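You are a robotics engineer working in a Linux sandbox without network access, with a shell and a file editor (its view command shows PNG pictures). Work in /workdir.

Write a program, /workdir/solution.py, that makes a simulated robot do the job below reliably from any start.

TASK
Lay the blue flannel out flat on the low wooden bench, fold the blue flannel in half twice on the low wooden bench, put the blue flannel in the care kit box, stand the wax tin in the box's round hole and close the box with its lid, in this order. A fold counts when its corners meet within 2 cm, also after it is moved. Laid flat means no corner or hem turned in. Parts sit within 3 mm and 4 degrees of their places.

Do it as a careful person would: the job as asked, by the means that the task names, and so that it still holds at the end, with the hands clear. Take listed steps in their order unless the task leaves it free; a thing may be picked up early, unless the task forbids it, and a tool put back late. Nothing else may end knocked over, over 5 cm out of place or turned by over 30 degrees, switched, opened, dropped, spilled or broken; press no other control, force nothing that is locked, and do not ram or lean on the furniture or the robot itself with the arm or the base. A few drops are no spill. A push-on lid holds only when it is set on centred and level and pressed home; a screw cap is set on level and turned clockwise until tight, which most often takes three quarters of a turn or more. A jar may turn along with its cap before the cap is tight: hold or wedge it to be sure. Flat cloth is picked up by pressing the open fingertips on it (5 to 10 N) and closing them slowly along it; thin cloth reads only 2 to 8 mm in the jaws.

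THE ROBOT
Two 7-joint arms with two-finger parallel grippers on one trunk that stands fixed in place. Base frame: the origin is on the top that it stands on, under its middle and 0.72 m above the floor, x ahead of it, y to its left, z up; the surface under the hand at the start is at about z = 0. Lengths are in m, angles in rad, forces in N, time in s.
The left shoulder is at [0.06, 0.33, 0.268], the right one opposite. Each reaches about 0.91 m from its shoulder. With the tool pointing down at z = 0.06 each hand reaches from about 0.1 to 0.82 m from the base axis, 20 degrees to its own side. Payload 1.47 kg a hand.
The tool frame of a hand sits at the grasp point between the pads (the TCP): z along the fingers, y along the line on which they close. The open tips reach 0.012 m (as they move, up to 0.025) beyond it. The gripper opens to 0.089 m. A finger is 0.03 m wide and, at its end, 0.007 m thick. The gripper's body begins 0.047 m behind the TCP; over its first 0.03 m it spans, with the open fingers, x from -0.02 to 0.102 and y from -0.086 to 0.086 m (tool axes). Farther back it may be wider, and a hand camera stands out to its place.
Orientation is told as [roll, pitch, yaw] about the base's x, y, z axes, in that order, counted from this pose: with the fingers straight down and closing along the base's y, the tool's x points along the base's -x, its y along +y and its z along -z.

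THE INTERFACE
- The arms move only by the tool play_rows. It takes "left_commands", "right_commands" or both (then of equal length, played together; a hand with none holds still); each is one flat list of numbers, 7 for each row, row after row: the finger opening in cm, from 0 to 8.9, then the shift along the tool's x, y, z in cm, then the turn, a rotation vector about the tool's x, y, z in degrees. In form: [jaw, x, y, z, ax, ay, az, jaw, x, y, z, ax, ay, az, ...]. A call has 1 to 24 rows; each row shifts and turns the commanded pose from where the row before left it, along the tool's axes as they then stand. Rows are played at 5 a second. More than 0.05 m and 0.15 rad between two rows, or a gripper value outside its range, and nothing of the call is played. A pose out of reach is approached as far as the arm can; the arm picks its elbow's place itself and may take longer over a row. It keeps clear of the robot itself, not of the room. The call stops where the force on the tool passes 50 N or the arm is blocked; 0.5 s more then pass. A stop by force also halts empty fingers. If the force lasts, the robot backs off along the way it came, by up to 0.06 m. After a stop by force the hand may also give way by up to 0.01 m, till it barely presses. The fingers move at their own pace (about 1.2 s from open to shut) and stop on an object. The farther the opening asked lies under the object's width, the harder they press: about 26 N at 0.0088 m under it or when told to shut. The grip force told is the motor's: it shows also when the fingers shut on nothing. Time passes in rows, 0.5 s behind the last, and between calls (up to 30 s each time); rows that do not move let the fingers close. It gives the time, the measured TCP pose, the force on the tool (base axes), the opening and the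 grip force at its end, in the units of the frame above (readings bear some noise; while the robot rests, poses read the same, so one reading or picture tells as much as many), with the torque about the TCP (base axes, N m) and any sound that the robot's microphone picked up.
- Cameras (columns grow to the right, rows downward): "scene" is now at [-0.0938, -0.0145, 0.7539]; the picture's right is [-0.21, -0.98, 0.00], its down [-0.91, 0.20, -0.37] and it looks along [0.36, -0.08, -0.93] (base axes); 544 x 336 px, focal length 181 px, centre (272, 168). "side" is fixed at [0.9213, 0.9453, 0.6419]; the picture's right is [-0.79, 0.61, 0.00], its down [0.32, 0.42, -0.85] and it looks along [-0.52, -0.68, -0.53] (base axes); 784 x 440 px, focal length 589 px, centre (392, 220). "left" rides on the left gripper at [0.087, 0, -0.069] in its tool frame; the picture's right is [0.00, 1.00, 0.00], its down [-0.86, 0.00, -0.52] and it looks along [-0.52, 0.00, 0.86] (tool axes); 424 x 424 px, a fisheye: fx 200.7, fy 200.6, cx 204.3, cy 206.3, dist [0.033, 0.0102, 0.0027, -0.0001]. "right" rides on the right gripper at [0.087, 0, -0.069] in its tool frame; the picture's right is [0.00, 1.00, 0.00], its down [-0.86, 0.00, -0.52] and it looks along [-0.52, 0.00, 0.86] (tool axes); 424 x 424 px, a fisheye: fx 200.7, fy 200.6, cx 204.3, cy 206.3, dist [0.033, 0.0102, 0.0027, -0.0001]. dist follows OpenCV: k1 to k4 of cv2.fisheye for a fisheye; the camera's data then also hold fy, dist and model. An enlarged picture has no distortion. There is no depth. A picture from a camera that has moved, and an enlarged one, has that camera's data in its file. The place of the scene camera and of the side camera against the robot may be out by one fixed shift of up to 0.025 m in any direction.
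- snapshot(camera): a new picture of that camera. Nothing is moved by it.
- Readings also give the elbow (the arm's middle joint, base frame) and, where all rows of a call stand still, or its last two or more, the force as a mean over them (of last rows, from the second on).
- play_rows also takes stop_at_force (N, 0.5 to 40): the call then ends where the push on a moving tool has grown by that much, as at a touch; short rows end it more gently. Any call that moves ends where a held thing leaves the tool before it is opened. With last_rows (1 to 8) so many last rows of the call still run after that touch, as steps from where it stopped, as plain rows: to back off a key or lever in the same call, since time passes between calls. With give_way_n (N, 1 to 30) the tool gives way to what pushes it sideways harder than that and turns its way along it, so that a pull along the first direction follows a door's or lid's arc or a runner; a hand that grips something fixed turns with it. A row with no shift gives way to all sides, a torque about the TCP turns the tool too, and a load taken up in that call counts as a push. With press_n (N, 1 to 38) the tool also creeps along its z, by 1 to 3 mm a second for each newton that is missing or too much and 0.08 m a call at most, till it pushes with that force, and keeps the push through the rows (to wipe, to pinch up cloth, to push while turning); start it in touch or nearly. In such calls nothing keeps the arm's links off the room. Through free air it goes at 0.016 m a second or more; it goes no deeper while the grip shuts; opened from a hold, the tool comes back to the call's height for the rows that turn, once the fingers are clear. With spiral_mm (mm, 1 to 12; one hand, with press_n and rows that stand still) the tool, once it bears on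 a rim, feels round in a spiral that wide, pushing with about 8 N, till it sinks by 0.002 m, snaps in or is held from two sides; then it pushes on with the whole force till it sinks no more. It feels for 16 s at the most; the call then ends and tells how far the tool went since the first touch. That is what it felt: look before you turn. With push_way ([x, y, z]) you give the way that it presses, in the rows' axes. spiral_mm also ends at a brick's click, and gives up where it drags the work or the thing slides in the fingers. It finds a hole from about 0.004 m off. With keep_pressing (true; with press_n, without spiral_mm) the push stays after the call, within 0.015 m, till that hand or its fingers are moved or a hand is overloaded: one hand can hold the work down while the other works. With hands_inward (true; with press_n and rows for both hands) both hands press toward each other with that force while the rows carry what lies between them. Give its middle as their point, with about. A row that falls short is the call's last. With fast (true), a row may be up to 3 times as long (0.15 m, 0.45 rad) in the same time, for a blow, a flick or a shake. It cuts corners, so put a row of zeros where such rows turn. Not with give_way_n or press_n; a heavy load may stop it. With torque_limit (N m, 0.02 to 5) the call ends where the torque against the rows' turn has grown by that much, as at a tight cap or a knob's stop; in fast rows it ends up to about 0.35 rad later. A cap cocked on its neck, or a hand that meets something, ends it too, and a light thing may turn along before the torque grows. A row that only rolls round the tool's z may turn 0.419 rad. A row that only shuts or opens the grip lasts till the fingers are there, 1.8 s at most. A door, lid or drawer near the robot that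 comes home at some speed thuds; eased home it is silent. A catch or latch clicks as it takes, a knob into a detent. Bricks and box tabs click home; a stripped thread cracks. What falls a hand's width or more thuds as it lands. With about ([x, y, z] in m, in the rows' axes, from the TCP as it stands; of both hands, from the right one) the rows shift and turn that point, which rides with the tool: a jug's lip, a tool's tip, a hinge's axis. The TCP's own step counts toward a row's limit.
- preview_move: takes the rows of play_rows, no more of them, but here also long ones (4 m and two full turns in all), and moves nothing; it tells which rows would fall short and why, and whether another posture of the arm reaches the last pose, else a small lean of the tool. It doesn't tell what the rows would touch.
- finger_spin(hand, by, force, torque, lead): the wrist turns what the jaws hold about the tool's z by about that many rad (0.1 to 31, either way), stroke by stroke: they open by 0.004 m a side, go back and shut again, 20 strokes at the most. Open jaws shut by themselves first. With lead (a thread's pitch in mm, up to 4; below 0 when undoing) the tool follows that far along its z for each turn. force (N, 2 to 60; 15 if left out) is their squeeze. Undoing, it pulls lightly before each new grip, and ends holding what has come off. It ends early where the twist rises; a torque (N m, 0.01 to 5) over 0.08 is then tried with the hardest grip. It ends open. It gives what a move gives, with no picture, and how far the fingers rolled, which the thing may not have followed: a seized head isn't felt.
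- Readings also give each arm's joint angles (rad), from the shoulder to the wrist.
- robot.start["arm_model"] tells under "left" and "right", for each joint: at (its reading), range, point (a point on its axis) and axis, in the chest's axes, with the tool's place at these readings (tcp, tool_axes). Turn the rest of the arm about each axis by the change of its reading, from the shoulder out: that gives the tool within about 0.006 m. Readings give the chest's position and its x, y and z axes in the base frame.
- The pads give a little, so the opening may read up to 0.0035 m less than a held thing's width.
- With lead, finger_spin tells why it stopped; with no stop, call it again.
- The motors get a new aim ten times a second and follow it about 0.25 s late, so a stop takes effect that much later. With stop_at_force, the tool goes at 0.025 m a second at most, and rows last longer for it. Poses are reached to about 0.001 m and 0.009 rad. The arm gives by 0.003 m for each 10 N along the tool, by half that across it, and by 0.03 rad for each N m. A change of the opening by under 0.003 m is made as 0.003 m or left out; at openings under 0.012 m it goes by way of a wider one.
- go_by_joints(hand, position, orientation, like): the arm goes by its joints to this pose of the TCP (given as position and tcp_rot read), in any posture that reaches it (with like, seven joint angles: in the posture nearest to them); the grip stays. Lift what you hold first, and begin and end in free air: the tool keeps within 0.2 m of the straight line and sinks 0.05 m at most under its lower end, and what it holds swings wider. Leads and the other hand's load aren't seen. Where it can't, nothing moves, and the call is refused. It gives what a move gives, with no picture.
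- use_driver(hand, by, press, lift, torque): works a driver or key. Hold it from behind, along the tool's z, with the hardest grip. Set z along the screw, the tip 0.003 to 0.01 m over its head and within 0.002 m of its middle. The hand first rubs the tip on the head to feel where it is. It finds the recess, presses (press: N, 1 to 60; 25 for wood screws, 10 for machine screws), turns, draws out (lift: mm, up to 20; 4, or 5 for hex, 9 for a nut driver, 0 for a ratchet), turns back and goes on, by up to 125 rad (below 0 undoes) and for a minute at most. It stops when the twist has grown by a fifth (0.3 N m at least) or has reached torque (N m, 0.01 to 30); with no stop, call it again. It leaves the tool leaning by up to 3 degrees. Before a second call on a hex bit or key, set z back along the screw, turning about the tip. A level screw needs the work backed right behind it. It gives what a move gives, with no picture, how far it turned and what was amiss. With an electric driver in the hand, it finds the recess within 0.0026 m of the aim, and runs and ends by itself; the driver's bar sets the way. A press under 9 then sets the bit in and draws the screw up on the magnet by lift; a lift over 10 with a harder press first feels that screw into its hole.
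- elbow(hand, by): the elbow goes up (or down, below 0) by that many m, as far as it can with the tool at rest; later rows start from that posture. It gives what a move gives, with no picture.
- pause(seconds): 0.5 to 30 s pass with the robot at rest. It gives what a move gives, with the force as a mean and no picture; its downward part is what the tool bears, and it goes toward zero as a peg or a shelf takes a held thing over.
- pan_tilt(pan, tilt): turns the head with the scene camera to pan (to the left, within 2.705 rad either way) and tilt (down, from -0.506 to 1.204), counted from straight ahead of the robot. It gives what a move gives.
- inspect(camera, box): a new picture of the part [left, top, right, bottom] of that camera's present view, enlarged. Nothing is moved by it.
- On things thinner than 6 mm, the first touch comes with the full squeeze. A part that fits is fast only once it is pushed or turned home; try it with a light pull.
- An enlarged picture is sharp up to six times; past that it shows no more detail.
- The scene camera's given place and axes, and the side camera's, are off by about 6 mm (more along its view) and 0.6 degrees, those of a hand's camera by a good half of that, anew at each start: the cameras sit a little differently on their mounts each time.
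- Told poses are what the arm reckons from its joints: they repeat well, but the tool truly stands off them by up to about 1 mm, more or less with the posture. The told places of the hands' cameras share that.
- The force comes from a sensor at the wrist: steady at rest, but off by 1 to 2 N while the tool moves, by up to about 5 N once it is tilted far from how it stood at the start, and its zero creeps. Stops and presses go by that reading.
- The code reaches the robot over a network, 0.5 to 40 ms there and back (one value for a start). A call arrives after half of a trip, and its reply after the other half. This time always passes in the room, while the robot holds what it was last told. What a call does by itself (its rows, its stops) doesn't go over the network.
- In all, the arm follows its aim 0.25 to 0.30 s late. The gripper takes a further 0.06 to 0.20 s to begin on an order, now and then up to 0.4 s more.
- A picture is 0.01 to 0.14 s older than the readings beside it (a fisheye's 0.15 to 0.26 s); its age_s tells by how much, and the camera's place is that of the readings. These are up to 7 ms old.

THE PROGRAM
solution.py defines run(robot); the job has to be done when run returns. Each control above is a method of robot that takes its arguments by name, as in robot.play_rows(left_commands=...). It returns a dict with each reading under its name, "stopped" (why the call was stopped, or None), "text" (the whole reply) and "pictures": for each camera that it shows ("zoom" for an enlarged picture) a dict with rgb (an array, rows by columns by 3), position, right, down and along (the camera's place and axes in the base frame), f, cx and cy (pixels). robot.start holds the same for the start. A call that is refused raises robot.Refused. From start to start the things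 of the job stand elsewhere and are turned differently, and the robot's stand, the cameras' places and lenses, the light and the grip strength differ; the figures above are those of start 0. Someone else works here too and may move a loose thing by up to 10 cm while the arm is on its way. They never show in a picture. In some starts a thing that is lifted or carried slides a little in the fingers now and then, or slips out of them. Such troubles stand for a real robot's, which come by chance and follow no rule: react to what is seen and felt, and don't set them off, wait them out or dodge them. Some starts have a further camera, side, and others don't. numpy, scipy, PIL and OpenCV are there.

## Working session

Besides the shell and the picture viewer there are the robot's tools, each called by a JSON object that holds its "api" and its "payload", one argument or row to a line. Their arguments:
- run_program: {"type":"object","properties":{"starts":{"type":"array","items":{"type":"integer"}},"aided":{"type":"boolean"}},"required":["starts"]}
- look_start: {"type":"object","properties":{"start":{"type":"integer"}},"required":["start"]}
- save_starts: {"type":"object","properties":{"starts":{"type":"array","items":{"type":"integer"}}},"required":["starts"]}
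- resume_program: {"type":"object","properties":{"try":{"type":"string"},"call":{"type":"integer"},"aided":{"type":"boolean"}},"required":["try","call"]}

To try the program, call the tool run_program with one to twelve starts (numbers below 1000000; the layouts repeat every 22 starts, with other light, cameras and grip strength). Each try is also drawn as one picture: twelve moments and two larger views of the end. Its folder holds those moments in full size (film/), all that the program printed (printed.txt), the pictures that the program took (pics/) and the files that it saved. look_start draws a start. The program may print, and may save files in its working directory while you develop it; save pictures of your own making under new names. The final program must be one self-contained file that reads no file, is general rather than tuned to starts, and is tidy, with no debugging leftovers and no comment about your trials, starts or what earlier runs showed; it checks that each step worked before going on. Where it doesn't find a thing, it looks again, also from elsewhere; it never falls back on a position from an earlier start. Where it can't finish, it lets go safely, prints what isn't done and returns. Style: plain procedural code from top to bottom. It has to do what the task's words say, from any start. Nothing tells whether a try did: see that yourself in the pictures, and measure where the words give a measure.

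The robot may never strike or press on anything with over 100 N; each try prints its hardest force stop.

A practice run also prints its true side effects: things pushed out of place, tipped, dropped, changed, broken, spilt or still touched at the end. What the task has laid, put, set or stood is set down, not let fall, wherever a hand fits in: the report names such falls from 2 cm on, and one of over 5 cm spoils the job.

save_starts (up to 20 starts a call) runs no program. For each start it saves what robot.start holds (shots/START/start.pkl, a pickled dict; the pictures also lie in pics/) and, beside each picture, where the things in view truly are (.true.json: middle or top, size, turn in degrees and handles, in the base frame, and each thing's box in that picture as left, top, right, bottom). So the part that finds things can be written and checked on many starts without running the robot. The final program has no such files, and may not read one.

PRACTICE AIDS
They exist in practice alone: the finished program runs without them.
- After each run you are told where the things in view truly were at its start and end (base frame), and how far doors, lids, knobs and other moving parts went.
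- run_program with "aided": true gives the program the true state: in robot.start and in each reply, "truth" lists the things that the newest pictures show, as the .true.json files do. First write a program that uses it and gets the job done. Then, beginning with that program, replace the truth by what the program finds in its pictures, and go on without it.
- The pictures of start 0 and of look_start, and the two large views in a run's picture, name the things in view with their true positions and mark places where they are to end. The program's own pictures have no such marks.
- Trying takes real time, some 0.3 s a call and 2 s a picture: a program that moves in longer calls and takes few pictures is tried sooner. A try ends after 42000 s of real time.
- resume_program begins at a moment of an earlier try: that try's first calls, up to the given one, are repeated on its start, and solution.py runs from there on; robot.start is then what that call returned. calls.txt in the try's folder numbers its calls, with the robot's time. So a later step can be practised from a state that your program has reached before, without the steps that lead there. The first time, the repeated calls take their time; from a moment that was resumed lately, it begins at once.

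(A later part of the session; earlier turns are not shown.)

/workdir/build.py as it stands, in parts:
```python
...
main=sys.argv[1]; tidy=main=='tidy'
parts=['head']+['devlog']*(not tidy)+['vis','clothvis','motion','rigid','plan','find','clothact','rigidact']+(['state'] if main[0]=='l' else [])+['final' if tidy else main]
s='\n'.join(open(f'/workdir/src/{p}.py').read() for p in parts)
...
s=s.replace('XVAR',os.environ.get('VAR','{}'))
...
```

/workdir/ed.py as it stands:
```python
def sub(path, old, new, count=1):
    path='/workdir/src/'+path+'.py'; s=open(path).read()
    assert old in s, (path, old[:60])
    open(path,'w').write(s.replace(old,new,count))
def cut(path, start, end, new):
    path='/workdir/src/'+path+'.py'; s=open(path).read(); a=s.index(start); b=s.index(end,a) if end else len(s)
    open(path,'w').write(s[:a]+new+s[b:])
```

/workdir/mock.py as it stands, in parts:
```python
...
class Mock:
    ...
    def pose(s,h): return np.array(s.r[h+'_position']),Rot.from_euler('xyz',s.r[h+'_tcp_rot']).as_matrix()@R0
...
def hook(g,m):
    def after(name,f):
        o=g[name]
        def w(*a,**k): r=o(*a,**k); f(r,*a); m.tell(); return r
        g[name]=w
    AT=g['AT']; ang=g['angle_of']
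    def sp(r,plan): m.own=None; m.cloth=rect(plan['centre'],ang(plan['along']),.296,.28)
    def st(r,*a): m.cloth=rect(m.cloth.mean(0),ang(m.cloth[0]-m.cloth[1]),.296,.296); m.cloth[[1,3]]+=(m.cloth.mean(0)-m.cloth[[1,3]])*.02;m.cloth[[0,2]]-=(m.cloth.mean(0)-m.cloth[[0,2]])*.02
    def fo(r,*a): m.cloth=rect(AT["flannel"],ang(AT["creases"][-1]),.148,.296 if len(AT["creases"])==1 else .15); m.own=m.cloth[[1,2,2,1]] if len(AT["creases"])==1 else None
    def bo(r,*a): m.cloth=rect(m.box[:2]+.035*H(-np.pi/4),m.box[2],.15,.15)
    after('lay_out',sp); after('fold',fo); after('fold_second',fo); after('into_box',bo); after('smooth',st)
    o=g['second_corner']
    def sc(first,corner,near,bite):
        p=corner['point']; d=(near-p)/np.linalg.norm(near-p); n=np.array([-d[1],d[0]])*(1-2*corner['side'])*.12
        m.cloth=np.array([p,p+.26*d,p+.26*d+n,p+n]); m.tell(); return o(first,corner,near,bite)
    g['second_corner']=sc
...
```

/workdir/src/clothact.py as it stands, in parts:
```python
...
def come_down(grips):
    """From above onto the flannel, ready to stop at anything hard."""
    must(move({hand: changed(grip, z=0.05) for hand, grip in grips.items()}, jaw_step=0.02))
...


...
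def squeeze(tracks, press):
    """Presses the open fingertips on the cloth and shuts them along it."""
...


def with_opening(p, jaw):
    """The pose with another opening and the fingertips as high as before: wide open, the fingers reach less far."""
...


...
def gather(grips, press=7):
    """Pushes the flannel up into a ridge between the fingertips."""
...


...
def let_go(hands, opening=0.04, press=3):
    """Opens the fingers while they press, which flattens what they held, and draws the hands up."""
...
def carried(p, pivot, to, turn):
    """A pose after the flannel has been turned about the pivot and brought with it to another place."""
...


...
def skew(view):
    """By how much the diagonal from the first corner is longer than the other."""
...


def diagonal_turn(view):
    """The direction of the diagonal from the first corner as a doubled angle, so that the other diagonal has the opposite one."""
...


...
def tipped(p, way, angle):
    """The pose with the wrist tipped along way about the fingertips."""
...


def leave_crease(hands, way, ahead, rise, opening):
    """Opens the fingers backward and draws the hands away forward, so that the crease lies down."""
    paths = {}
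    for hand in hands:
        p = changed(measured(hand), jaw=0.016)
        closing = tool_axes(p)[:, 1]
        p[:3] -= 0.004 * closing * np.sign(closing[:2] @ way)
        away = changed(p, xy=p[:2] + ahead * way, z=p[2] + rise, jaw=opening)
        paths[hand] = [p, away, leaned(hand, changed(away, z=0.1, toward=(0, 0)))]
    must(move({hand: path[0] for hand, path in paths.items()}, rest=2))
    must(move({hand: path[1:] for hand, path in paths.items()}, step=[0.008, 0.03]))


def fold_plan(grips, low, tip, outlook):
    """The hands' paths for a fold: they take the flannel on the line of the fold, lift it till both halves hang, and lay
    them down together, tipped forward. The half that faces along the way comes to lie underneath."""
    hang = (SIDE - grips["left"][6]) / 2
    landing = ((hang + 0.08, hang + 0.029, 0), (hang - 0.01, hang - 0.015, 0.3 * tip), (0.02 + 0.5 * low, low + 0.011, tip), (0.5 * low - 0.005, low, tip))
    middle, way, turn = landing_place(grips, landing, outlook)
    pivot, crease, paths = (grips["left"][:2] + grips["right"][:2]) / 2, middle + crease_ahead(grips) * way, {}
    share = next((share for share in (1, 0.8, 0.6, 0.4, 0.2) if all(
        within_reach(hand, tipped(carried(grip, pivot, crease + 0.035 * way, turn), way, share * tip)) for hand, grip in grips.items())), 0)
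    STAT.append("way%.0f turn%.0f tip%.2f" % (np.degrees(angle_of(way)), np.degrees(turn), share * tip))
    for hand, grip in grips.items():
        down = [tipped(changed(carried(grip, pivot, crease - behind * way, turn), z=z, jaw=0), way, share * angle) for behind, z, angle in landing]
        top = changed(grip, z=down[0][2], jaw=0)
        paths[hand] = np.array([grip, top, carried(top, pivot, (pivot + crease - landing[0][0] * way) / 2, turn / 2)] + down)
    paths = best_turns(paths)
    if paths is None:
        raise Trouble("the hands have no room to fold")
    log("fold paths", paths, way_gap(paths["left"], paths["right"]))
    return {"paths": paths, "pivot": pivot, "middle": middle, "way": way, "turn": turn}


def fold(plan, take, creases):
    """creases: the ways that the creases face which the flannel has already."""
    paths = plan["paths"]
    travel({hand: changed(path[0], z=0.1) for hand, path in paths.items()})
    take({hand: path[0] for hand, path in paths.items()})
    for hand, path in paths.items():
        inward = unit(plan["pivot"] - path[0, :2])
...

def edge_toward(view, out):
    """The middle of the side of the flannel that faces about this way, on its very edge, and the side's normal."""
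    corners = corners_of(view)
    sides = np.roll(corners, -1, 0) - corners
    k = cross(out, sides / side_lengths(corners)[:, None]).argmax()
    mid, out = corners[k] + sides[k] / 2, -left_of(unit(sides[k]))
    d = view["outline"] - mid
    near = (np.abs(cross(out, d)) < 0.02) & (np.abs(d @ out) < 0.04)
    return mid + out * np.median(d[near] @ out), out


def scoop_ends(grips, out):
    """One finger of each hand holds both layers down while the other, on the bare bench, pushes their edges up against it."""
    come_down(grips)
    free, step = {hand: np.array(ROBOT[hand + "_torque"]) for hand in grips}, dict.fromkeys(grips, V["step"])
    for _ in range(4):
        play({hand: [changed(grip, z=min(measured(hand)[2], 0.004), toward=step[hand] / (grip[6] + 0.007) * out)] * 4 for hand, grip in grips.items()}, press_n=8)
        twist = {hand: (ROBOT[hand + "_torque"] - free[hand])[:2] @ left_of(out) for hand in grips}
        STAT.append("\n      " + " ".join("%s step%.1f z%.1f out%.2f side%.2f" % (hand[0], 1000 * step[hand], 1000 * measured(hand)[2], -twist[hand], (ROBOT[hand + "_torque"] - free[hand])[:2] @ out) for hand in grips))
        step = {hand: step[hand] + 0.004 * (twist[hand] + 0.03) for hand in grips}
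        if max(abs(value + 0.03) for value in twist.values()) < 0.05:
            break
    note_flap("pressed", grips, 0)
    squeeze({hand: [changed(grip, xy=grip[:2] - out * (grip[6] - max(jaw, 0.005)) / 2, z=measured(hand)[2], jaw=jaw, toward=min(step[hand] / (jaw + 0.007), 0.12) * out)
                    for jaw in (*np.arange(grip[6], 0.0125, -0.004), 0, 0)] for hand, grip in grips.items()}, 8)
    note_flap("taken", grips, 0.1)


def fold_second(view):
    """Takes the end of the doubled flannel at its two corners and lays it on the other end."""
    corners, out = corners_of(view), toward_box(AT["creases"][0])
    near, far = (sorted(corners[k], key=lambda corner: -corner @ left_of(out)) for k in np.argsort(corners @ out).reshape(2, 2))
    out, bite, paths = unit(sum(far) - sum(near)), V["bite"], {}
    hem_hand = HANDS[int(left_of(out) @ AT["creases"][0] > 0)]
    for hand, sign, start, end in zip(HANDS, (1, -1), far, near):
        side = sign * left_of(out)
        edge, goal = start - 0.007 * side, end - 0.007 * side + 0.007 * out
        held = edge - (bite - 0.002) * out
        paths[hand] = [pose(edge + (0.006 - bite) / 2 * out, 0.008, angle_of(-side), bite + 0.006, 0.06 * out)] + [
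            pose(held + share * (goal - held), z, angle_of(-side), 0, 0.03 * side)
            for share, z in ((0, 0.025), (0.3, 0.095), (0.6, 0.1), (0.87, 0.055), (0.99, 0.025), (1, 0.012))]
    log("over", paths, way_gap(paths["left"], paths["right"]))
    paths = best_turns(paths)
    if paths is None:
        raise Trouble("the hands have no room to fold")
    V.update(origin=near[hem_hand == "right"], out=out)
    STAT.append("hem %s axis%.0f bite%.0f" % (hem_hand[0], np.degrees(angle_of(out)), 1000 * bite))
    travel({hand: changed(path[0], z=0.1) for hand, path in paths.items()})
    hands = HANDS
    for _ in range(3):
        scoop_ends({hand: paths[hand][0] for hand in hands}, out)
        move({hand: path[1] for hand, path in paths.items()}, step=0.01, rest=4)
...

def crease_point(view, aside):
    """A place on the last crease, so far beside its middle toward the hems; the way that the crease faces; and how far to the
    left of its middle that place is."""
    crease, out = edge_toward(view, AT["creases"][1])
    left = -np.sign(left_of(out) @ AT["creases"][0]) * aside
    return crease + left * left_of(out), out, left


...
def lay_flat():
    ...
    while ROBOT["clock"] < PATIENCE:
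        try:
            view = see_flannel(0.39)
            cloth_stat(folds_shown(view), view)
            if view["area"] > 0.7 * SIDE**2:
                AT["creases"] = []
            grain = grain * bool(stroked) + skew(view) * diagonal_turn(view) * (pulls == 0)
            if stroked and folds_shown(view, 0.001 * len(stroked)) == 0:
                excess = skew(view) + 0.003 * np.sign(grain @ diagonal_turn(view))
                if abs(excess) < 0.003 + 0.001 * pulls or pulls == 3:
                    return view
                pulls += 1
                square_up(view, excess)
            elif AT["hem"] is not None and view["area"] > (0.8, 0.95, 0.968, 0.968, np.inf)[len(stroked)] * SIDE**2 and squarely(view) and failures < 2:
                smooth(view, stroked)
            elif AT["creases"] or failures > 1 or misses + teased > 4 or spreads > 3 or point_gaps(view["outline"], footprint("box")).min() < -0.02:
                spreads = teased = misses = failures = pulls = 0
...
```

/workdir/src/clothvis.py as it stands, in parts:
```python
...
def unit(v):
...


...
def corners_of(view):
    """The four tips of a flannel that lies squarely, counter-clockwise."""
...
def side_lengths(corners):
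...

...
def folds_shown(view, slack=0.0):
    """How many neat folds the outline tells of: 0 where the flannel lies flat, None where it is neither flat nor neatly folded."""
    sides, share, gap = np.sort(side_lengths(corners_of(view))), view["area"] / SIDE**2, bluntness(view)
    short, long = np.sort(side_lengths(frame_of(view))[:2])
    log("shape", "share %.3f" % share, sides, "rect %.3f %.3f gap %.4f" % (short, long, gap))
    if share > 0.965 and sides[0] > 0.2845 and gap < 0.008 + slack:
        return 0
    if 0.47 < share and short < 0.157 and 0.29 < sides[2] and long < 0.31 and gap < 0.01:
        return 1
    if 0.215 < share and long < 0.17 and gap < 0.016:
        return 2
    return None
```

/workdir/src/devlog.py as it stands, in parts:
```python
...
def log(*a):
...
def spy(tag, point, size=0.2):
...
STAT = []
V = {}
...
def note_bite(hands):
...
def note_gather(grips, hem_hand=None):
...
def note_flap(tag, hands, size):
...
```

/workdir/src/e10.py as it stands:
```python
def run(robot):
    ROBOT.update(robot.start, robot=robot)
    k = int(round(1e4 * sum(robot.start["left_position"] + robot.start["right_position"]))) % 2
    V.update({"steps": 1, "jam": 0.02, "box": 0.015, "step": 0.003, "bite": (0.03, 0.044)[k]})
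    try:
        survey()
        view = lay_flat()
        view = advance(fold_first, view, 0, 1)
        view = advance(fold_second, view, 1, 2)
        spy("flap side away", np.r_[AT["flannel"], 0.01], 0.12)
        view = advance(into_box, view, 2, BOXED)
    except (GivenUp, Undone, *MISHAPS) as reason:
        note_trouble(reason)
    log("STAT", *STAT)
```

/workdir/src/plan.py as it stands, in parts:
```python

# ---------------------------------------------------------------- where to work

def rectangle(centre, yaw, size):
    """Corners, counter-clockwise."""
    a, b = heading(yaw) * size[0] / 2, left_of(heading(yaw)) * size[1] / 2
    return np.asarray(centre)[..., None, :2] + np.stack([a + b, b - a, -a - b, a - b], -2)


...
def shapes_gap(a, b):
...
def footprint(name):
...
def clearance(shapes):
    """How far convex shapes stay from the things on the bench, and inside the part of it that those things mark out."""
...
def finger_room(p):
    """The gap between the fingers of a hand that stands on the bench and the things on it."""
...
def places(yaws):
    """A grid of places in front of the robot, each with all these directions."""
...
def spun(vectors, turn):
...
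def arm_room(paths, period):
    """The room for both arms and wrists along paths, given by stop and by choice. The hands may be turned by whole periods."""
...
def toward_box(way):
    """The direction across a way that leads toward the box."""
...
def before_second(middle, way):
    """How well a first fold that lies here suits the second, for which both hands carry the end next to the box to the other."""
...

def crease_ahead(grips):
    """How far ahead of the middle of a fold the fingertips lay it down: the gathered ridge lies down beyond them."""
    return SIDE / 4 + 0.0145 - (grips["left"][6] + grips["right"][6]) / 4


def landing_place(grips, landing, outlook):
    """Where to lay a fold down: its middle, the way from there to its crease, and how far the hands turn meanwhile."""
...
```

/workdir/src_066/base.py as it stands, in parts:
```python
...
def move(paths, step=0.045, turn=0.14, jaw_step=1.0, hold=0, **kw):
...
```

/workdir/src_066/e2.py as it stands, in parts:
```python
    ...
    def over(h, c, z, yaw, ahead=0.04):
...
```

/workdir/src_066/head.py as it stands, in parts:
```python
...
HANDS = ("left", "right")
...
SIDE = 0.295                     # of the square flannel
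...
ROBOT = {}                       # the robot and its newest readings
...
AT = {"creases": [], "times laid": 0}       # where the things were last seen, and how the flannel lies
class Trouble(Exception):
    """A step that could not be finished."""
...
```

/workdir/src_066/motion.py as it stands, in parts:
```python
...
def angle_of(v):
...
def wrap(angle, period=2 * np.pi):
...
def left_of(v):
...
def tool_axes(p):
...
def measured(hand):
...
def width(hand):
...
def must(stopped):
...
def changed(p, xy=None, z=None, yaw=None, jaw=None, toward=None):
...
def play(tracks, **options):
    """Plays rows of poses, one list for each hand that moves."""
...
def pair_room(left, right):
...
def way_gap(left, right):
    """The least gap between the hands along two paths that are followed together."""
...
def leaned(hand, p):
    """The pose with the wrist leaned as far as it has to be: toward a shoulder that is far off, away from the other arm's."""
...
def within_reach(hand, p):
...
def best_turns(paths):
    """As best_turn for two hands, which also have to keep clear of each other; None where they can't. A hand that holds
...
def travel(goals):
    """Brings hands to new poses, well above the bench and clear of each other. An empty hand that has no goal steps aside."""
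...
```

```bash
cd /workdir; cp -r src src_069; grep -h -B1 "seen 1 " runs/069_*/log.txt | grep shape | cut -c1-150; grep -h -B1 "seen 2 \|seen 3 " runs/069_*/log.txt | grep shape | cut -c1-150
cat > /tmp/e.py <<'EOF'
from ed import *
cut('clothact','def leave_crease','def edge_toward','''def leave_crease(hands, way, ahead, rise, opening):
    """Opens the fingers backward and draws the hands away forward, so that the crease lies down."""
    paths = {}
    for hand in hands:
        p = changed(measured(hand), jaw=0.016)
        closing = tool_axes(p)[:, 1]
        p[:3] -= 0.004 * closing * np.sign(closing[:2] @ way)
        away = changed(p, xy=p[:2] + ahead * way, z=p[2] + rise, jaw=opening)
        paths[hand] = [p, away, leaned(hand, changed(away, z=0.1, toward=(0, 0)))]
    must(move({hand: path[0] for hand, path in paths.items()}, rest=2))
    must(move({hand: path[1:] for hand, path in paths.items()}, step=[0.008, 0.03]))


def middle_grips(view):
    """Grips at both ends of the flannel's middle line. What a side lacks in length is curled up at the hem that the hands
    held, if they held only one, so its true middle lies toward that hem."""
    corners, held = corners_of(view), AT["hem"]
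    sides = (np.roll(corners, -1, 0) - corners) / side_lengths(corners)[:, None]
    curled = np.clip(SIDE + 0.0015 - side_lengths(corners), 0, 0.008) * (sides @ held) * (AT["times laid"] == 1)
    mids = (corners + np.roll(corners, -1, 0) + curled[:, None] * sides) / 2 - 0.001 * held
    k = max(range(4), key=lambda k: pair_room(mids[k], mids[k - 2]))
    along, grips = unit(mids[k] - mids[k - 2]), {}
    for hand, mid, sign in zip(HANDS, (mids[k], mids[k - 2]), (1, -1)):
        choices = [pose(mid - sign * inset * along, 0.007, angle_of(along), 0.045) for inset in (0.012, 0.02, 0.028, 0.036)]
        grips[hand] = max(choices, key=lambda grip: min(finger_room(grip), 0.006))
    return grips


def wanted_skew(view):
    """The layer that the first fold puts underneath has the longer way round the second. With this skew it reaches that much
    beyond the other at the end that is folded over."""
    _, way, turn = landing_place(middle_grips(view))
    return 0.008 * (-1) ** (corners_of(view) @ spun(way + toward_box(way), -turn)).argmax()


def fold_first(view):
    """Takes the flannel on its middle line, lifts it till both halves hang, and lays them down together with the hands tipped
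    forward. The half that faces along the way comes to lie underneath."""
    grips, paths = middle_grips(view), {}
    middle, way, turn = landing_place(grips)
    pivot, crease = (grips["left"][:2] + grips["right"][:2]) / 2, middle + CREASE_AHEAD * way
    share = next((share for share in (1, 0.8, 0.6, 0.4, 0.2) if all(
        within_reach(hand, tipped(carried(grip, pivot, crease + 0.035 * way, turn), way, share * LANDING[-1][2])) for hand, grip in grips.items())), 0)
    STAT.append("way%.0f turn%.0f share%.1f" % (np.degrees(angle_of(way)), np.degrees(turn), share) + " UNDER" * int(spun(way, -turn) @ AT["hem"] > 0.5))
    for hand, grip in grips.items():
        down = [tipped(changed(carried(grip, pivot, crease - behind * way, turn), z=z, jaw=0), way, share * tip) for behind, z, tip in LANDING]
        top = changed(grip, z=down[0][2], jaw=0)
        paths[hand] = np.array([grip, top, carried(top, pivot, (pivot + crease - LANDING[0][0] * way) / 2, turn / 2)] + down)
    paths = best_turns(paths)
    if paths is None:
        raise Trouble("the hands have no room to fold")
    log("fold paths", paths, way_gap(paths["left"], paths["right"]))
    travel({hand: changed(path[0], z=0.1) for hand, path in paths.items()})
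    gather({hand: path[0] for hand, path in paths.items()})
    note_gather({hand: path[0] for hand, path in paths.items()})
    if not all(0.0015 < width(hand) < 0.006 and measured(hand)[2] < 0.0032 for hand in HANDS):
        let_go(HANDS, grips["left"][6], 7)
        raise Trouble("the fingers got a poor bite")
    for hand, path in paths.items():
        inward = unit(pivot - path[0, :2])
        path[:, :2] += spun(inward * ((measured(hand) - path[0])[:2] @ inward - 0.0005), path[:, 3] - path[0, 3])
    AT["flannel"], AT["creases"] = middle, [way]
    must(move({hand: path[1:4] for hand, path in paths.items()}, step=0.025, rest=2))
    note_bite(paths)
    must(move({hand: path[4:] for hand, path in paths.items()}, step=0.02))
    leave_crease(HANDS, way, 0.036, 0.0075, 0.036)


''')
cut('clothact','def scoop_ends','def crease_point','''def scoop_ends(grips, out):
    """One finger of each hand holds both layers down while the other, lower by their thickness and on the bare bench, pushes
    their edges up against it."""
    def closed_to(grip, jaw, z):
        return changed(grip, xy=grip[:2] - out * (grip[6] - max(jaw, 0.005)) / 2, z=z, jaw=jaw, toward=min(0.0028 / (jaw + 0.007), 0.12) * out)

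    come_down({hand: closed_to(grip, grip[6], grip[2]) for hand, grip in grips.items()})
    note_load("free", grips, out)
    play({hand: [closed_to(grip, grip[6], 0.003)] * 5 for hand, grip in grips.items()}, press_n=11)
    note_load("pressed", grips, out)
    note_flap("pressed", grips, 0)
    squeeze({hand: [closed_to(grip, jaw, measured(hand)[2]) for jaw in (*np.arange(grip[6], 0.0125, -0.004), 0, 0)] for hand, grip in grips.items()}, 11)
    note_flap("taken", grips, 0)


def wipe_ends(starts, out):
    """One finger of each hand pins the flap down while the other wipes its end flat."""
    come_down(starts)
    play({hand: [start] * 4 + [with_opening(changed(start, xy=start[:2] - out * (jaw - start[6]) / 2), jaw) for jaw in (*np.linspace(start[6], 0.053, 7), 0.053)]
          for hand, start in starts.items()}, press_n=6)
    note_flap("wiped", starts, 0)
    must(move({hand: [changed(measured(hand), z=0.04), changed(measured(hand), z=0.1)] for hand in starts}, step=[0.012, 0.03]))


def fold_second(view):
    """Takes the end of the doubled flannel at its two corners and lays it on the other end. What is in the fingers unrolls
    forward when they open, so they stop short."""
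    corners, out = corners_of(view), toward_box(AT["creases"][0])
    near, far = (sorted(corners[k], key=lambda corner: -corner @ left_of(out)) for k in np.argsort(corners @ out).reshape(2, 2))
    out, bite, paths = unit(sum(far) - sum(near)), 0.034, {}
    hem_hand = HANDS[int(left_of(out) @ AT["creases"][0] > 0)]
    for hand, sign, start, end in zip(HANDS, (1, -1), far, near):
        side = sign * left_of(out)
        edge, goal = start - 0.007 * side, end - 0.007 * side + 0.029 * out
        held = edge - (bite - 0.002) * out
        paths[hand] = [pose(edge + (0.006 - bite) / 2 * out, 0.008, angle_of(-side), bite + 0.006, 0.06 * out)] + [
            pose(held + share * (goal - held), z, angle_of(-side), 0, 0.03 * side)
            for share, z in ((0, 0.025), (0.3, 0.095), (0.63, 0.1), (0.83, 0.058), (0.925, 0.032), (1, 0.016))]
    log("over", paths, way_gap(paths["left"], paths["right"]))
    paths = best_turns(paths)
    if paths is None:
        raise Trouble("the hands have no room to fold")
    note_origin(near[hem_hand == "right"], far[hem_hand == "right"], out, hem_hand)
    travel({hand: changed(path[0], z=0.1) for hand, path in paths.items()})
    hands = HANDS
    for _ in range(3):
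        scoop_ends({hand: paths[hand][0] for hand in hands}, out)
        move({hand: path[1] for hand, path in paths.items()}, step=0.01, rest=4)
        note_flap("lifted", {hand: paths[hand][0] for hand in hands}, 0.1)
        hands = [hand for hand in HANDS if width(hand) < (0.003 if hand == hem_hand else 0.0012)]
        if not hands:
            break
        must(move({hand: changed(path[1], z=0.006) for hand, path in paths.items()}, step=0.01))
        must(move({hand: changed(paths[hand][0], z=0.007) for hand in hands}, jaw_step=0.008, rest=2))
    else:
        raise Trouble("the fingers got a poor bite")
    AT["flannel"], AT["creases"] = (sum(near) / 2 + view["centre"]) / 2, [AT["creases"][0], out]
    must(move({hand: path[2:4] for hand, path in paths.items()}, step=0.02))
    note_flap("over", {hem_hand: np.r_[view["centre"], 0.04]}, 0)
    must(move({hand: path[4:] for hand, path in paths.items()}, step=0.015))
    note_flap("down", {hem_hand: np.r_[AT["flannel"], 0.01]}, 0.12)
    must(move({hand: changed(path[-1], xy=path[-1][:2] - 0.004 * out, jaw=0.024) for hand, path in paths.items()}, rest=3))
    must(move({hand: changed(measured(hand), z=0.045) for hand in HANDS}, step=0.01))
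    note_flap("released", {hem_hand: np.r_[AT["flannel"], 0.01]}, 0.12)
    wipe_ends({hand: changed(path[-1], xy=path[-1][:2] + 0.02 * out, z=0.012, jaw=0.013, toward=(0, 0)) for hand, path in paths.items()}, out)
    note_flap("left", {hem_hand: np.r_[AT["flannel"], 0.01]}, 0.12)


''')
sub('clothact','excess = skew(view) + 0.003 * np.sign(grain @ diagonal_turn(view))','excess = skew(view) - wanted_skew(view) + 0.003 * np.sign(grain @ diagonal_turn(view))')
cut('plan','def crease_ahead',None,'''def landing_place(grips):
    """Where to lay the first fold down: its middle, the way from there to its crease, and how far the hands turn meanwhile.
    The hem that the hands held should come to lie on top."""
    pivot, across = (grips["left"][:2] + grips["right"][:2]) / 2, grips["left"][:2] - grips["right"][:2]
    turns = angle_of(across) + np.radians(np.arange(-67.5, 68, 7.5))
    middle, way = places(np.r_[turns - np.pi / 2, turns + np.pi / 2])
    turn, length = wrap(angle_of(left_of(way)) - angle_of(across), np.pi), np.linalg.norm(across) + 0.03
    paths = {hand: np.array([np.broadcast_to(grip, (len(turn), 7))] + [
        pose(middle + (CREASE_AHEAD - behind) * way + spun(grip[:2] - pivot, turn), z, grip[3] + turn, 0, tip * way)
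        for behind, z, tip in (LANDING[0], (-0.03, 0.01, LANDING[-1][2]))]) for hand, grip in grips.items()}
    rooms = np.array([clearance(rectangle(middle - 0.01 * way, angle_of(way), (0.2, length))),
                      shapes_gap(rectangle(middle + 0.1 * way, angle_of(way), (0.14, length)), footprint("box")), arm_room(paths, np.pi)])
    best = (2 * np.minimum(rooms.min(0), 0.02) + 0.1 * np.minimum(rooms, 0.06).sum(0) + before_second(middle, way)
            - 0.015 * (spun(way, -turn) @ AT["hem"] > 0.5) - 0.003 * np.abs(turn)).argmax()
    log("landing", middle[best], "way %.0f turn %.0f" % (np.degrees(angle_of(way[best])), np.degrees(turn[best])), rooms[:, best], before_second(middle[best], way[best]).round(3))
    return middle[best], way[best], turn[best]
''')
sub('plan','''# ---------------------------------------------------------------- where to work
''','''# ---------------------------------------------------------------- where to work

# How the first fold is laid down: the fingertips' distance from their last place, their height, and how far the hands tip.
LANDING = ((0.205, 0.154, 0), (0.115, 0.11, 0.105), (0.025, 0.0205, 0.35), (0, 0.0095, 0.35))
CREASE_AHEAD = 0.066             # that last place lies this far ahead of the middle of the fold

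''')
sub('clothvis','long < 0.31 and gap < 0.01:','long < 0.317 and gap < 0.012:')
open('/workdir/src/devlog.py','a').write('''

def note_origin(near, far, out, hem_hand):
    V.update(origin=near, out=out)
    STAT.append("hem %s axis%.0f far%.0f" % (hem_hand[0], np.degrees(angle_of(out)), -1000 * (far - near) @ out))


def note_load(tag, grips, out):
    for hand, grip in grips.items():
        now = np.r_[ROBOT[hand + "_wrist_force"], ROBOT[hand + "_torque"]]
        if tag == "free":
            V["free", hand] = now
            continue
        d = now - V["free", hand]
        STAT.append("%s(z%.1f Fz%.1f Fo%.1f inner%.2f)" % (hand[0], 1000 * measured(hand)[2], d[2], d[:2] @ out, 0.5 + (d[3:5] @ left_of(out) + 0.0245 * d[:2] @ out) / ((grip[6] + 0.007) * max(d[2], 1))))
''')
sub('e10','"box": 0.015, "step": 0.003, "bite": (0.03, 0.044)[k]})','"box": (0.015, -0.02)[k]})\n    STAT.append("box%s" % V["box"])')
sub('e10','''        spy("flap side away", np.r_[AT["flannel"], 0.01], 0.12)
''','')
EOF
PYTHONPATH=. python3 /tmp/e.py && sed -i "s/after('fold',fo)/after('fold_first',fo)/" mock.py && python3 build.py e10 235 && time python3 mock.py 5 14 2>&1 | cut -c1-260
```

```text
[ 225.7  1432] shape share 0.516 [0.1467 0.1501 0.2986 0.3033] rect 0.150 0.304 gap 0.0040
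[ 212.7  1346] shape share 0.514 [0.1467 0.1473 0.2975 0.3008] rect 0.151 0.302 gap 0.0054
[ 209.5  1402] shape share 0.524 [0.1472 0.1475 0.2998 0.304 ] rect 0.152 0.305 gap 0.0053
[ 203.1  1310] shape share 0.519 [0.1466 0.1478 0.299  0.3007] rect 0.152 0.304 gap 0.0053
[ 251.2  1601] shape share 0.525 [0.148  0.1482 0.2988 0.3038] rect 0.152 0.304 gap 0.0047
[ 338.2  2472] shape share 0.516 [0.1406 0.1487 0.2926 0.2976] rect 0.152 0.304 gap 0.0047
[ 203.5  1356] shape share 0.528 [0.1476 0.1493 0.3009 0.3055] rect 0.152 0.306 gap 0.0056
[ 210.3  1392] shape share 0.525 [0.1475 0.1491 0.3013 0.3051] rect 0.152 0.306 gap 0.0059
[ 239.7  1558] shape share 0.516 [0.1463 0.1492 0.2986 0.3   ] rect 0.152 0.303 gap 0.0060
[ 188.7  1341] shape share 0.524 [0.1476 0.1481 0.299  0.3058] rect 0.152 0.307 gap 0.0050
[ 247.4  1635] shape share 0.288 [0.1451 0.1554 0.1645 0.1652] rect 0.157 0.167 gap 0.0022
[ 274.1  1927] shape share 0.277 [0.1448 0.1478 0.1627 0.1633] rect 0.152 0.166 gap 0.0035
[ 244.7  1705] shape share 0.296 [0.1547 0.1561 0.1625 0.1653] rect 0.158 0.170 gap 0.0023
[ 273.7  2031] shape share 0.281 [0.1448 0.1513 0.1519 0.1656] rect 0.156 0.168 gap 0.0053
5 box-0.02 
 19s sNone a0.30 [130 130 196 196] o0.99 z10: pair(l1* r0)drag56 (60,60)z1.3 l4.0 pair(l0* r1)drag0 (60,60)z1.3 r4.0 span267 
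 73s sNone a0.96 D0/-0 [280 280 296 296] o0.99 z10: hem0 296 l3:39/r2:39 
 88s s0 a1.01 D17/17 [296 296 296 296] o0.99 z10: diag 31 in45 pull12.5 
 102s s0 a1.01 D17/16 [296 296 296 296] o0.99 z10: diag 31 in45 pull12.3 
 116s s0 a1.01 D17/18 [296 296 296 296] o0.99 z10: diag 31 in45 pull12.7 
 130s s0 a1.02 D17/17 [296 296 296 296] o0.99 z10: way-89 turn-45 share1.0 UNDER l4.0/r4.0 sym147,147,-149,-149 l4.0/r4.0 
 155s s1 a0.51 [0 0] o0.99 z10: hem l axis1 far-296 l(z1.3 Fz0.0 Fo0.0 inner0.50) r(z1.3 Fz0.0 Fo0.0 inner0.50) 
    pressed w40.0/40.0 top10 0(-296 -1 z0) 1(0 -1 z0) 2(0 -1 z0) 3(-296 -1 z0) l4.0/r4.0 
    taken w4.0/4.0 top10 0(-296 -1 z0) 1(0 -1 z0) 2(0 -1 z0) 3(-296 -1 z0) 
    lifted w4.0/4.0 top10 0(-296 -1 z0) 1(0 -1 z0) 2(0 -1 z0) 3(-296 -1 z0) 
    over w4.0/4.0 top10 0(-296 -1 z0) 1(0 -1 z0) 2(0 -1 z0) 3(-296 -1 z0) 
    down w4.0/4.0 top10 0(-296 -1 z0) 1(0 -1 z0) 2(0 -1 z0) 3(-296 -1 z0) 
    released w24.0/24.0 top10 0(-296 -1 z0) 1(0 -1 z0) 2(0 -1 z0) 3(-296 -1 z0) 
    wiped w53.0/53.0 top10 0(-296 -1 z0) 1(0 -1 z0) 2(0 -1 z0) 3(-296 -1 z0) 
    left w53.0/53.0 top10 0(-296 -1 z0) 1(0 -1 z0) 2(0 -1 z0) 3(-296 -1 z0) 
 184s s2 a0.26 [148 148 150 150] o0.99 z10: L151 0(-74 75 z0) 1(74 75 z0) 2(74 -75 z0) 3(-74 -75 z0) l4.0 
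    scooped w4.0 top10 0(-74 75 z0) 1(74 75 z0) 2(74 -75 z0) 3(-74 -75 z0) 
    lifted w4.0 top10 0(-74 75 z0) 1(74 75 z0) 2(74 -75 z0) 3(-74 -75 z0) 
 206s s3 a0.24 [150 150 150 150] o0.99 z10: L145 0(-75 75 z0) 1(75 75 z0) 2(75 -75 z0) 3(-75 -75 z0)
14 box0.015 
 19s sNone a0.34 [130 130 224 224] o0.99 z10: pair(l1* rx)drag311 (60,60)z1.3 l4.0 pair(l0* r1)drag0 (60,60)z1.3 r4.0 span267 
 75s sNone a0.96 D0/0 [280 280 296 296] o0.99 z10: hem0 296 l3:39/r2:39 
 90s s0 a1.01 D17/16 [296 296 296 296] o0.99 z10: diag 31 in45 pull12.3 
 104s s0 a1.01 D17/16 [296 296 296 296] o0.99 z10: diag 31 in45 pull12.2 
 118s s0 a1.01 D17/17 [296 296 296 296] o0.99 z10: diag 31 in45 pull12.4 
 132s s0 a1.01 D17/16 [296 296 296 296] o0.99 z10: way-59 turn-15 share1.0 UNDER l4.0/r4.0 sym147,147,-149,-149 l4.0/r4.0 
 156s s1 a0.51 [0 0] o0.99 z10: hem l axis31 far-295 l(z1.3 Fz0.0 Fo0.0 inner0.50) r(z1.3 Fz0.0 Fo0.0 inner0.50) 
    pressed w40.0/40.0 top10 0(-296 0 z0) 1(0 0 z0) 2(0 0 z0) 3(-296 0 z0) l4.0/r4.0 
    taken w4.0/4.0 top10 0(-296 0 z0) 1(0 0 z0) 2(0 0 z0) 3(-296 0 z0) 
    lifted w4.0/4.0 top10 0(-296 0 z0) 1(0 0 z0) 2(0 0 z0) 3(-296 0 z0) 
    over w4.0/4.0 top10 0(-296 0 z0) 1(0 0 z0) 2(0 0 z0) 3(-296 0 z0) 
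    down w4.0/4.0 top10 0(-296 0 z0) 1(0 0 z0) 2(0 0 z0) 3(-296 0 z0) 
    released w24.0/24.0 top10 0(-296 0 z0) 1(0 0 z0) 2(0 0 z0) 3(-296 0 z0) 
    wiped w53.0/53.0 top10 0(-296 0 z0) 1(0 0 z0) 2(0 0 z0) 3(-296 0 z0) 
    left w53.0/53.0 top10 0(-296 0 z0) 1(0 0 z0) 2(0 0 z0) 3(-296 0 z0) 
 186s s2 a0.26 [148 148 150 150] o0.99 z10: L151 0(-74 75 z0) 1(74 75 z0) 2(74 -75 z0) 3(-74 -75 z0) l4.0 
    scooped w4.0 top10 0(-74 75 z0) 1(74 75 z0) 2(74 -75 z0) 3(-74 -75 z0) 
    lifted w4.0 top10 0(-74 75 z0) 1(74 75 z0) 2(74 -75 z0) 3(-74 -75 z0) 
 207s s3 a0.24 [150 150 150 150] o0.99 z10: L146 0(-75 75 z0) 1(75 75 z0) 2(75 -75 z0) 3(-75 -75 z0)
real	0m38.160s
user	0m38.641s
sys	0m0.801s
```

```bash
cd /workdir; cp solution.py /tmp/new.py; cp runs/069_start110/solution.py solution.py; sed "s/after('fold_first',fo)/after('fold',fo)/" mock.py > /tmp/mock_old.py; python3 /tmp/mock_old.py 5 2>&1 | grep way | cut -c1-200; cp /tmp/new.py solution.py; grep -n "PATIENCE =" solution.py
```

```text
 130s s0 a1.02 D17/17 [296 296 296 296] o0.99 z10: way-89 turn-45 tip0.35 UNDER l4.0/r4.0 sym147,147,-149,-149 l4.0/r4.0 
18:PATIENCE = 235                  # s; after this the flannel isn't laid out again
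```

{"api": "run_program", "payload": {
  "starts": [132,134,136,137,140,141,145,146,149,150,151,153],
  "aided": true
}}

```text
start 132: the program ran to its end; ended at 271 s after 194 calls; force stops 0; side effects: none; picture: runs/070_start132/film.png
truly, at the start (base frame, m): blue flannel middle [0.418, 0.038, 0.019], its own corners [[0.378, -0.034, 0.003], [0.475, 0.015, 0.002], [0.465, 0.14, 0.003], [0.331, 0.003, 0.003]], 28% lying open; low wooden bench top [0.297, 0.099, 0.0], turned 45.0 degrees; care kit box inside top [0.711, 0.159, 0.005], turned 45.0 degrees; red wax tin middle [0.146, -0.088, 0.016], turned 47.0 degrees; maple box lid middle [0.263, -0.256, 0.018], turned 51.0 degrees; care kit box middle [0.686, 0.184, 0.022], turned 45.0 degrees
truly, at the end (base frame, m): blue flannel middle [0.71, 0.171, 0.011], its own corners [[0.611, 0.18, 0.006], [0.623, 0.169, 0.025], [0.61, 0.175, 0.012], [0.612, 0.181, 0.008]], 24% lying open; low wooden bench top [0.297, 0.099, 0.0], turned 45.0 degrees; care kit box inside top [0.711, 0.159, 0.005], turned 45.0 degrees; red wax tin middle [0.146, -0.088, 0.016], turned 47.0 degrees; maple box lid middle [0.263, -0.256, 0.018], turned 51.0 degrees; care kit box middle [0.686, 0.184, 0.022], turned 45.0 degrees

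start 134: the program ran to its end; ended at 292 s after 233 calls; force stops 0; side effects: none; picture: runs/070_start134/film.png
truly, at the start (base frame, m): blue flannel middle [0.432, 0.044, 0.019], its own corners [[0.438, -0.043, 0.002], [0.503, 0.033, 0.002], [0.438, 0.136, 0.011], [0.352, -0.022, 0.003]], 28% lying open; low wooden bench top [0.297, 0.17, 0.0], turned 45.0 degrees; care kit box inside top [0.711, 0.23, 0.005], turned 45.0 degrees; red wax tin middle [0.129, -0.005, 0.016], turned 31.0 degrees; maple box lid middle [0.242, -0.192, 0.018], turned -38.0 degrees; care kit box middle [0.686, 0.254, 0.022], turned 45.0 degrees
truly, at the end (base frame, m): blue flannel middle [0.461, 0.029, 0.005], its own corners [[0.268, -0.032, 0.001], [0.468, -0.122, 0.001], [0.653, 0.06, 0.001], [0.417, 0.22, 0.004]], 82% lying open; low wooden bench top [0.297, 0.17, 0.0], turned 45.0 degrees; care kit box inside top [0.711, 0.23, 0.005], turned 45.0 degrees; red wax tin middle [0.129, -0.005, 0.016], turned 31.0 degrees; maple box lid middle [0.242, -0.192, 0.018], turned -38.0 degrees; care kit box middle [0.686, 0.254, 0.022], turned 45.0 degrees

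start 136: the program ran to its end; ended at 329 s after 236 calls; force stops 0; side effects: none; picture: runs/070_start136/film.png
truly, at the start (base frame, m): blue flannel middle [0.422, 0.048, 0.018], its own corners [[0.391, -0.03, 0.001], [0.489, 0.018, 0.002], [0.463, 0.152, 0.001], [0.304, 0.021, 0.003]], 30% lying open; low wooden bench top [0.297, 0.17, 0.0], turned 45.0 degrees; care kit box inside top [0.711, 0.23, 0.005], turned 45.0 degrees; red wax tin middle [0.112, -0.02, 0.016], turned 52.0 degrees; maple box lid middle [0.215, -0.185, 0.018], turned 138.0 degrees; care kit box middle [0.686, 0.254, 0.022], turned 45.0 degrees
truly, at the end (base frame, m): blue flannel middle [0.717, 0.228, 0.01], its own corners [[0.623, 0.216, 0.006], [0.622, 0.238, 0.022], [0.615, 0.231, 0.021], [0.623, 0.215, 0.008]], 26% lying open; low wooden bench top [0.297, 0.17, 0.0], turned 45.0 degrees; care kit box inside top [0.711, 0.23, 0.005], turned 45.0 degrees; red wax tin middle [0.112, -0.02, 0.016], turned 52.0 degrees; maple box lid middle [0.215, -0.185, 0.018], turned 138.0 degrees; care kit box middle [0.686, 0.254, 0.022], turned 45.0 degrees

start 137: the program ran to its end; ended at 239 s after 162 calls; force stops 0; side effects: none; picture: runs/070_start137/film.png
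truly, at the start (base frame, m): blue flannel middle [0.444, -0.025, 0.018], its own corners [[0.41, -0.104, 0.007], [0.509, -0.055, 0.002], [0.454, 0.104, 0.001], [0.348, -0.061, 0.003]], 28% lying open; low wooden bench top [0.262, 0.134, 0.0], turned 45.0 degrees; care kit box inside top [0.675, 0.194, 0.005], turned 45.0 degrees; red wax tin middle [0.093, -0.043, 0.016], turned 56.0 degrees; maple box lid middle [0.226, -0.195, 0.018], turned -42.0 degrees; care kit box middle [0.651, 0.219, 0.022], turned 45.0 degrees
truly, at the end (base frame, m): blue flannel middle [0.323, 0.138, 0.001], its own corners [[0.309, -0.066, 0.001], [0.53, 0.125, 0.002], [0.336, 0.342, 0.002], [0.116, 0.152, 0.003]], 98% lying open; low wooden bench top [0.262, 0.134, 0.0], turned 45.0 degrees; care kit box inside top [0.675, 0.194, 0.005], turned 45.0 degrees; red wax tin middle [0.093, -0.043, 0.016], turned 56.0 degrees; maple box lid middle [0.226, -0.195, 0.018], turned -42.0 degrees; care kit box middle [0.651, 0.219, 0.022], turned 45.0 degrees

start 140: the program ran to its end; ended at 282 s after 188 calls; force stops 0; side effects: none; picture: runs/070_start140/film.png
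truly, at the start (base frame, m): blue flannel middle [0.428, 0.118, 0.017], its own corners [[0.395, 0.039, 0.005], [0.496, 0.082, 0.002], [0.485, 0.217, 0.001], [0.314, 0.088, 0.004]], 33% lying open; low wooden bench top [0.297, 0.17, 0.0], turned 45.0 degrees; care kit box inside top [0.711, 0.23, 0.005], turned 45.0 degrees; red wax tin middle [0.125, -0.038, 0.016], turned 53.0 degrees; maple box lid middle [0.244, -0.195, 0.018], turned -40.0 degrees; care kit box middle [0.686, 0.254, 0.022], turned 45.0 degrees
truly, at the end (base frame, m): blue flannel middle [0.461, 0.062, 0.002], its own corners [[0.458, -0.143, 0.001], [0.658, 0.071, 0.001], [0.462, 0.269, 0.001], [0.27, 0.068, 0.012]], 94% lying open; low wooden bench top [0.297, 0.17, 0.0], turned 45.0 degrees; care kit box inside top [0.711, 0.23, 0.005], turned 45.0 degrees; red wax tin middle [0.125, -0.038, 0.016], turned 53.0 degrees; maple box lid middle [0.244, -0.195, 0.018], turned -40.0 degrees; care kit box middle [0.686, 0.254, 0.022], turned 45.0 degrees; maple neck middle [0.516, 0.192, -0.222], turned 45.0 degrees; tuner nut middle [0.237, -0.117, -0.247], turned 45.0 degrees; black tuner washer middle [0.198, -0.156, -0.242], turned 45.0 degrees

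start 141: the program ran to its end; ended at 267 s after 195 calls; force stops 0; side effects: none; picture: runs/070_start141/film.png
truly, at the start (base frame, m): blue flannel middle [0.452, 0.018, 0.017], its own corners [[0.446, -0.073, 0.01], [0.518, 0.008, 0.001], [0.46, 0.121, 0.001], [0.353, -0.056, 0.002]], 30% lying open; low wooden bench top [0.297, 0.17, 0.0], turned 45.0 degrees; care kit box inside top [0.711, 0.23, 0.005], turned 45.0 degrees; red wax tin middle [0.13, -0.007, 0.016], turned 59.0 degrees; maple box lid middle [0.264, -0.189, 0.018], turned -18.0 degrees; care kit box middle [0.686, 0.255, 0.022], turned 45.0 degrees
truly, at the end (base frame, m): blue flannel middle [0.714, 0.228, 0.009], its own corners [[0.614, 0.222, 0.006], [0.625, 0.219, 0.024], [0.617, 0.211, 0.02], [0.614, 0.223, 0.008]], 26% lying open; low wooden bench top [0.297, 0.17, 0.0], turned 45.0 degrees; care kit box inside top [0.711, 0.23, 0.005], turned 45.0 degrees; red wax tin middle [0.13, -0.007, 0.016], turned 59.0 degrees; maple box lid middle [0.264, -0.208, 0.018], turned -18.0 degrees; care kit box middle [0.686, 0.255, 0.022], turned 45.0 degrees

start 145: the program ran to its end; ended at 303 s after 214 calls; force stops 0; side effects: none; picture: runs/070_start145/film.png
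truly, at the start (base frame, m): blue flannel middle [0.359, 0.099, 0.017], its own corners [[0.329, 0.005, 0.008], [0.42, 0.082, 0.002], [0.388, 0.195, 0.003], [0.25, 0.062, 0.002]], 28% lying open; low wooden bench top [0.297, 0.17, 0.0], turned 45.0 degrees; care kit box inside top [0.711, 0.23, 0.005], turned 45.0 degrees; red wax tin middle [0.126, -0.011, 0.016], turned 74.0 degrees; maple box lid middle [0.22, -0.222, 0.018], turned 43.0 degrees; care kit box middle [0.686, 0.255, 0.022], turned 45.0 degrees
truly, at the end (base frame, m): blue flannel middle [0.715, 0.234, 0.009], its own corners [[0.616, 0.229, 0.006], [0.622, 0.228, 0.022], [0.616, 0.227, 0.016], [0.615, 0.23, 0.009]], 25% lying open; low wooden bench top [0.297, 0.17, 0.0], turned 45.0 degrees; care kit box inside top [0.711, 0.23, 0.005], turned 45.0 degrees; red wax tin middle [0.126, -0.011, 0.016], turned 74.0 degrees; maple box lid middle [0.22, -0.222, 0.018], turned 43.0 degrees; care kit box middle [0.686, 0.255, 0.022], turned 45.0 degrees; maple neck middle [0.516, 0.192, -0.222], turned 45.0 degrees

start 146: the program ran to its end; ended at 271 s after 186 calls; force stops 0; side effects: none; picture: runs/070_start146/film.png
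truly, at the start (base frame, m): blue flannel middle [0.415, 0.028, 0.018], its own corners [[0.378, -0.056, 0.002], [0.477, 0.006, 0.002], [0.456, 0.149, 0.001], [0.29, -0.001, 0.003]], 34% lying open; low wooden bench top [0.297, 0.17, 0.0], turned 45.0 degrees; care kit box inside top [0.711, 0.23, 0.005], turned 45.0 degrees; red wax tin middle [0.133, -0.009, 0.016], turned 32.0 degrees; maple box lid middle [0.234, -0.159, 0.018], turned 126.0 degrees; care kit box middle [0.686, 0.254, 0.022], turned 45.0 degrees
truly, at the end (base frame, m): blue flannel middle [0.709, 0.241, 0.01], its own corners [[0.613, 0.245, 0.006], [0.618, 0.257, 0.022], [0.61, 0.254, 0.022], [0.615, 0.245, 0.008]], 25% lying open; low wooden bench top [0.297, 0.17, 0.0], turned 45.0 degrees; care kit box inside top [0.711, 0.23, 0.005], turned 45.0 degrees; red wax tin middle [0.133, -0.009, 0.016], turned 32.0 degrees; maple box lid middle [0.234, -0.159, 0.018], turned 126.0 degrees; care kit box middle [0.686, 0.255, 0.022], turned 45.0 degrees

start 149: the program ran to its end; ended at 317 s after 226 calls; force stops 0; side effects: none; picture: runs/070_start149/film.png
truly, at the start (base frame, m): blue flannel middle [0.455, 0.062, 0.017], its own corners [[0.452, -0.009, 0.001], [0.529, 0.059, 0.002], [0.454, 0.166, 0.004], [0.364, 0.005, 0.003]], 30% lying open; low wooden bench top [0.297, 0.17, 0.0], turned 45.0 degrees; care kit box inside top [0.711, 0.23, 0.005], turned 45.0 degrees; red wax tin middle [0.112, -0.021, 0.016], turned 51.0 degrees; maple box lid middle [0.25, -0.18, 0.018], turned 116.0 degrees
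truly, at the end (base frame, m): blue flannel middle [0.697, 0.232, 0.01], its own corners [[0.599, 0.239, 0.006], [0.611, 0.247, 0.022], [0.597, 0.231, 0.024], [0.595, 0.237, 0.008]], 27% lying open; low wooden bench top [0.297, 0.17, 0.0], turned 45.0 degrees; care kit box inside top [0.711, 0.23, 0.005], turned 45.0 degrees; red wax tin middle [0.112, -0.021, 0.016], turned 51.0 degrees; maple box lid middle [0.25, -0.19, 0.018], turned 114.0 degrees; care kit box middle [0.686, 0.254, 0.022], turned 45.0 degrees

start 150: the program ran to its end; ended at 310 s after 213 calls; force stops 0; side effects: none; picture: runs/070_start150/film.png
truly, at the start (base frame, m): blue flannel middle [0.408, 0.036, 0.02], its own corners [[0.391, -0.051, 0.009], [0.468, 0.023, 0.003], [0.429, 0.147, 0.001], [0.32, -0.008, 0.003]], 30% lying open; low wooden bench top [0.297, 0.17, 0.0], turned 45.0 degrees; care kit box inside top [0.711, 0.23, 0.005], turned 45.0 degrees; red wax tin middle [0.12, -0.018, 0.016], turned 53.0 degrees; maple box lid middle [0.208, -0.213, 0.018], turned -135.0 degrees; care kit box middle [0.686, 0.254, 0.022], turned 45.0 degrees
truly, at the end (base frame, m): blue flannel middle [0.712, 0.226, 0.011], its own corners [[0.619, 0.222, 0.006], [0.629, 0.222, 0.025], [0.609, 0.221, 0.02], [0.621, 0.225, 0.007]], 26% lying open; low wooden bench top [0.297, 0.17, 0.0], turned 45.0 degrees; care kit box inside top [0.711, 0.23, 0.005], turned 45.0 degrees; red wax tin middle [0.12, -0.018, 0.016], turned 53.0 degrees; maple box lid middle [0.208, -0.213, 0.018], turned -135.0 degrees; care kit box middle [0.686, 0.254, 0.022], turned 45.0 degrees

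start 151: the program ran to its end; ended at 271 s after 184 calls; force stops 0; side effects: none; picture: runs/070_start151/film.png
truly, at the start (base frame, m): blue flannel middle [0.397, 0.089, 0.02], its own corners [[0.34, 0.014, 0.004], [0.447, 0.05, 0.002], [0.472, 0.181, 0.001], [0.303, 0.084, 0.003]], 30% lying open; low wooden bench top [0.297, 0.17, 0.0], turned 45.0 degrees; care kit box inside top [0.711, 0.23, 0.005], turned 45.0 degrees; red wax tin middle [0.146, -0.015, 0.016], turned 47.0 degrees; maple box lid middle [0.211, -0.226, 0.018], turned 46.0 degrees
truly, at the end (base frame, m): blue flannel middle [0.706, 0.241, 0.01], its own corners [[0.61, 0.247, 0.006], [0.613, 0.257, 0.022], [0.604, 0.255, 0.015], [0.61, 0.248, 0.008]], 26% lying open; low wooden bench top [0.297, 0.17, 0.0], turned 45.0 degrees; care kit box inside top [0.711, 0.23, 0.005], turned 45.0 degrees; red wax tin middle [0.146, -0.015, 0.016], turned 47.0 degrees; maple box lid middle [0.211, -0.226, 0.018], turned 46.0 degrees; care kit box middle [0.686, 0.254, 0.022], turned 45.0 degrees

start 153: the program ran to its end; ended at 262 s after 180 calls; force stops 0; side effects: none; picture: runs/070_start153/film.png
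truly, at the start (base frame, m): blue flannel middle [0.394, 0.021, 0.018], its own corners [[0.355, -0.051, 0.008], [0.46, -0.01, 0.002], [0.412, 0.144, 0.001], [0.301, -0.01, 0.003]], 28% lying open; low wooden bench top [0.297, 0.17, 0.0], turned 45.0 degrees; care kit box inside top [0.711, 0.23, 0.005], turned 45.0 degrees; red wax tin middle [0.124, -0.025, 0.016], turned 36.0 degrees; maple box lid middle [0.22, -0.213, 0.018], turned -141.0 degrees; care kit box middle [0.686, 0.254, 0.022], turned 45.0 degrees; order board middle [0.325, 0.141, -0.14], turned 45.0 degrees
truly, at the end (base frame, m): blue flannel middle [0.714, 0.238, 0.009], its own corners [[0.615, 0.238, 0.006], [0.626, 0.238, 0.025], [0.617, 0.232, 0.022], [0.616, 0.236, 0.009]], 25% lying open; low wooden bench top [0.297, 0.17, 0.0], turned 45.0 degrees; care kit box inside top [0.711, 0.23, 0.005], turned 45.0 degrees; red wax tin middle [0.124, -0.025, 0.016], turned 36.0 degrees; maple box lid middle [0.22, -0.213, 0.018], turned -141.0 degrees; care kit box middle [0.686, 0.254, 0.022], turned 45.0 degrees; maple neck middle [0.516, 0.192, -0.222], turned 45.0 degrees
```

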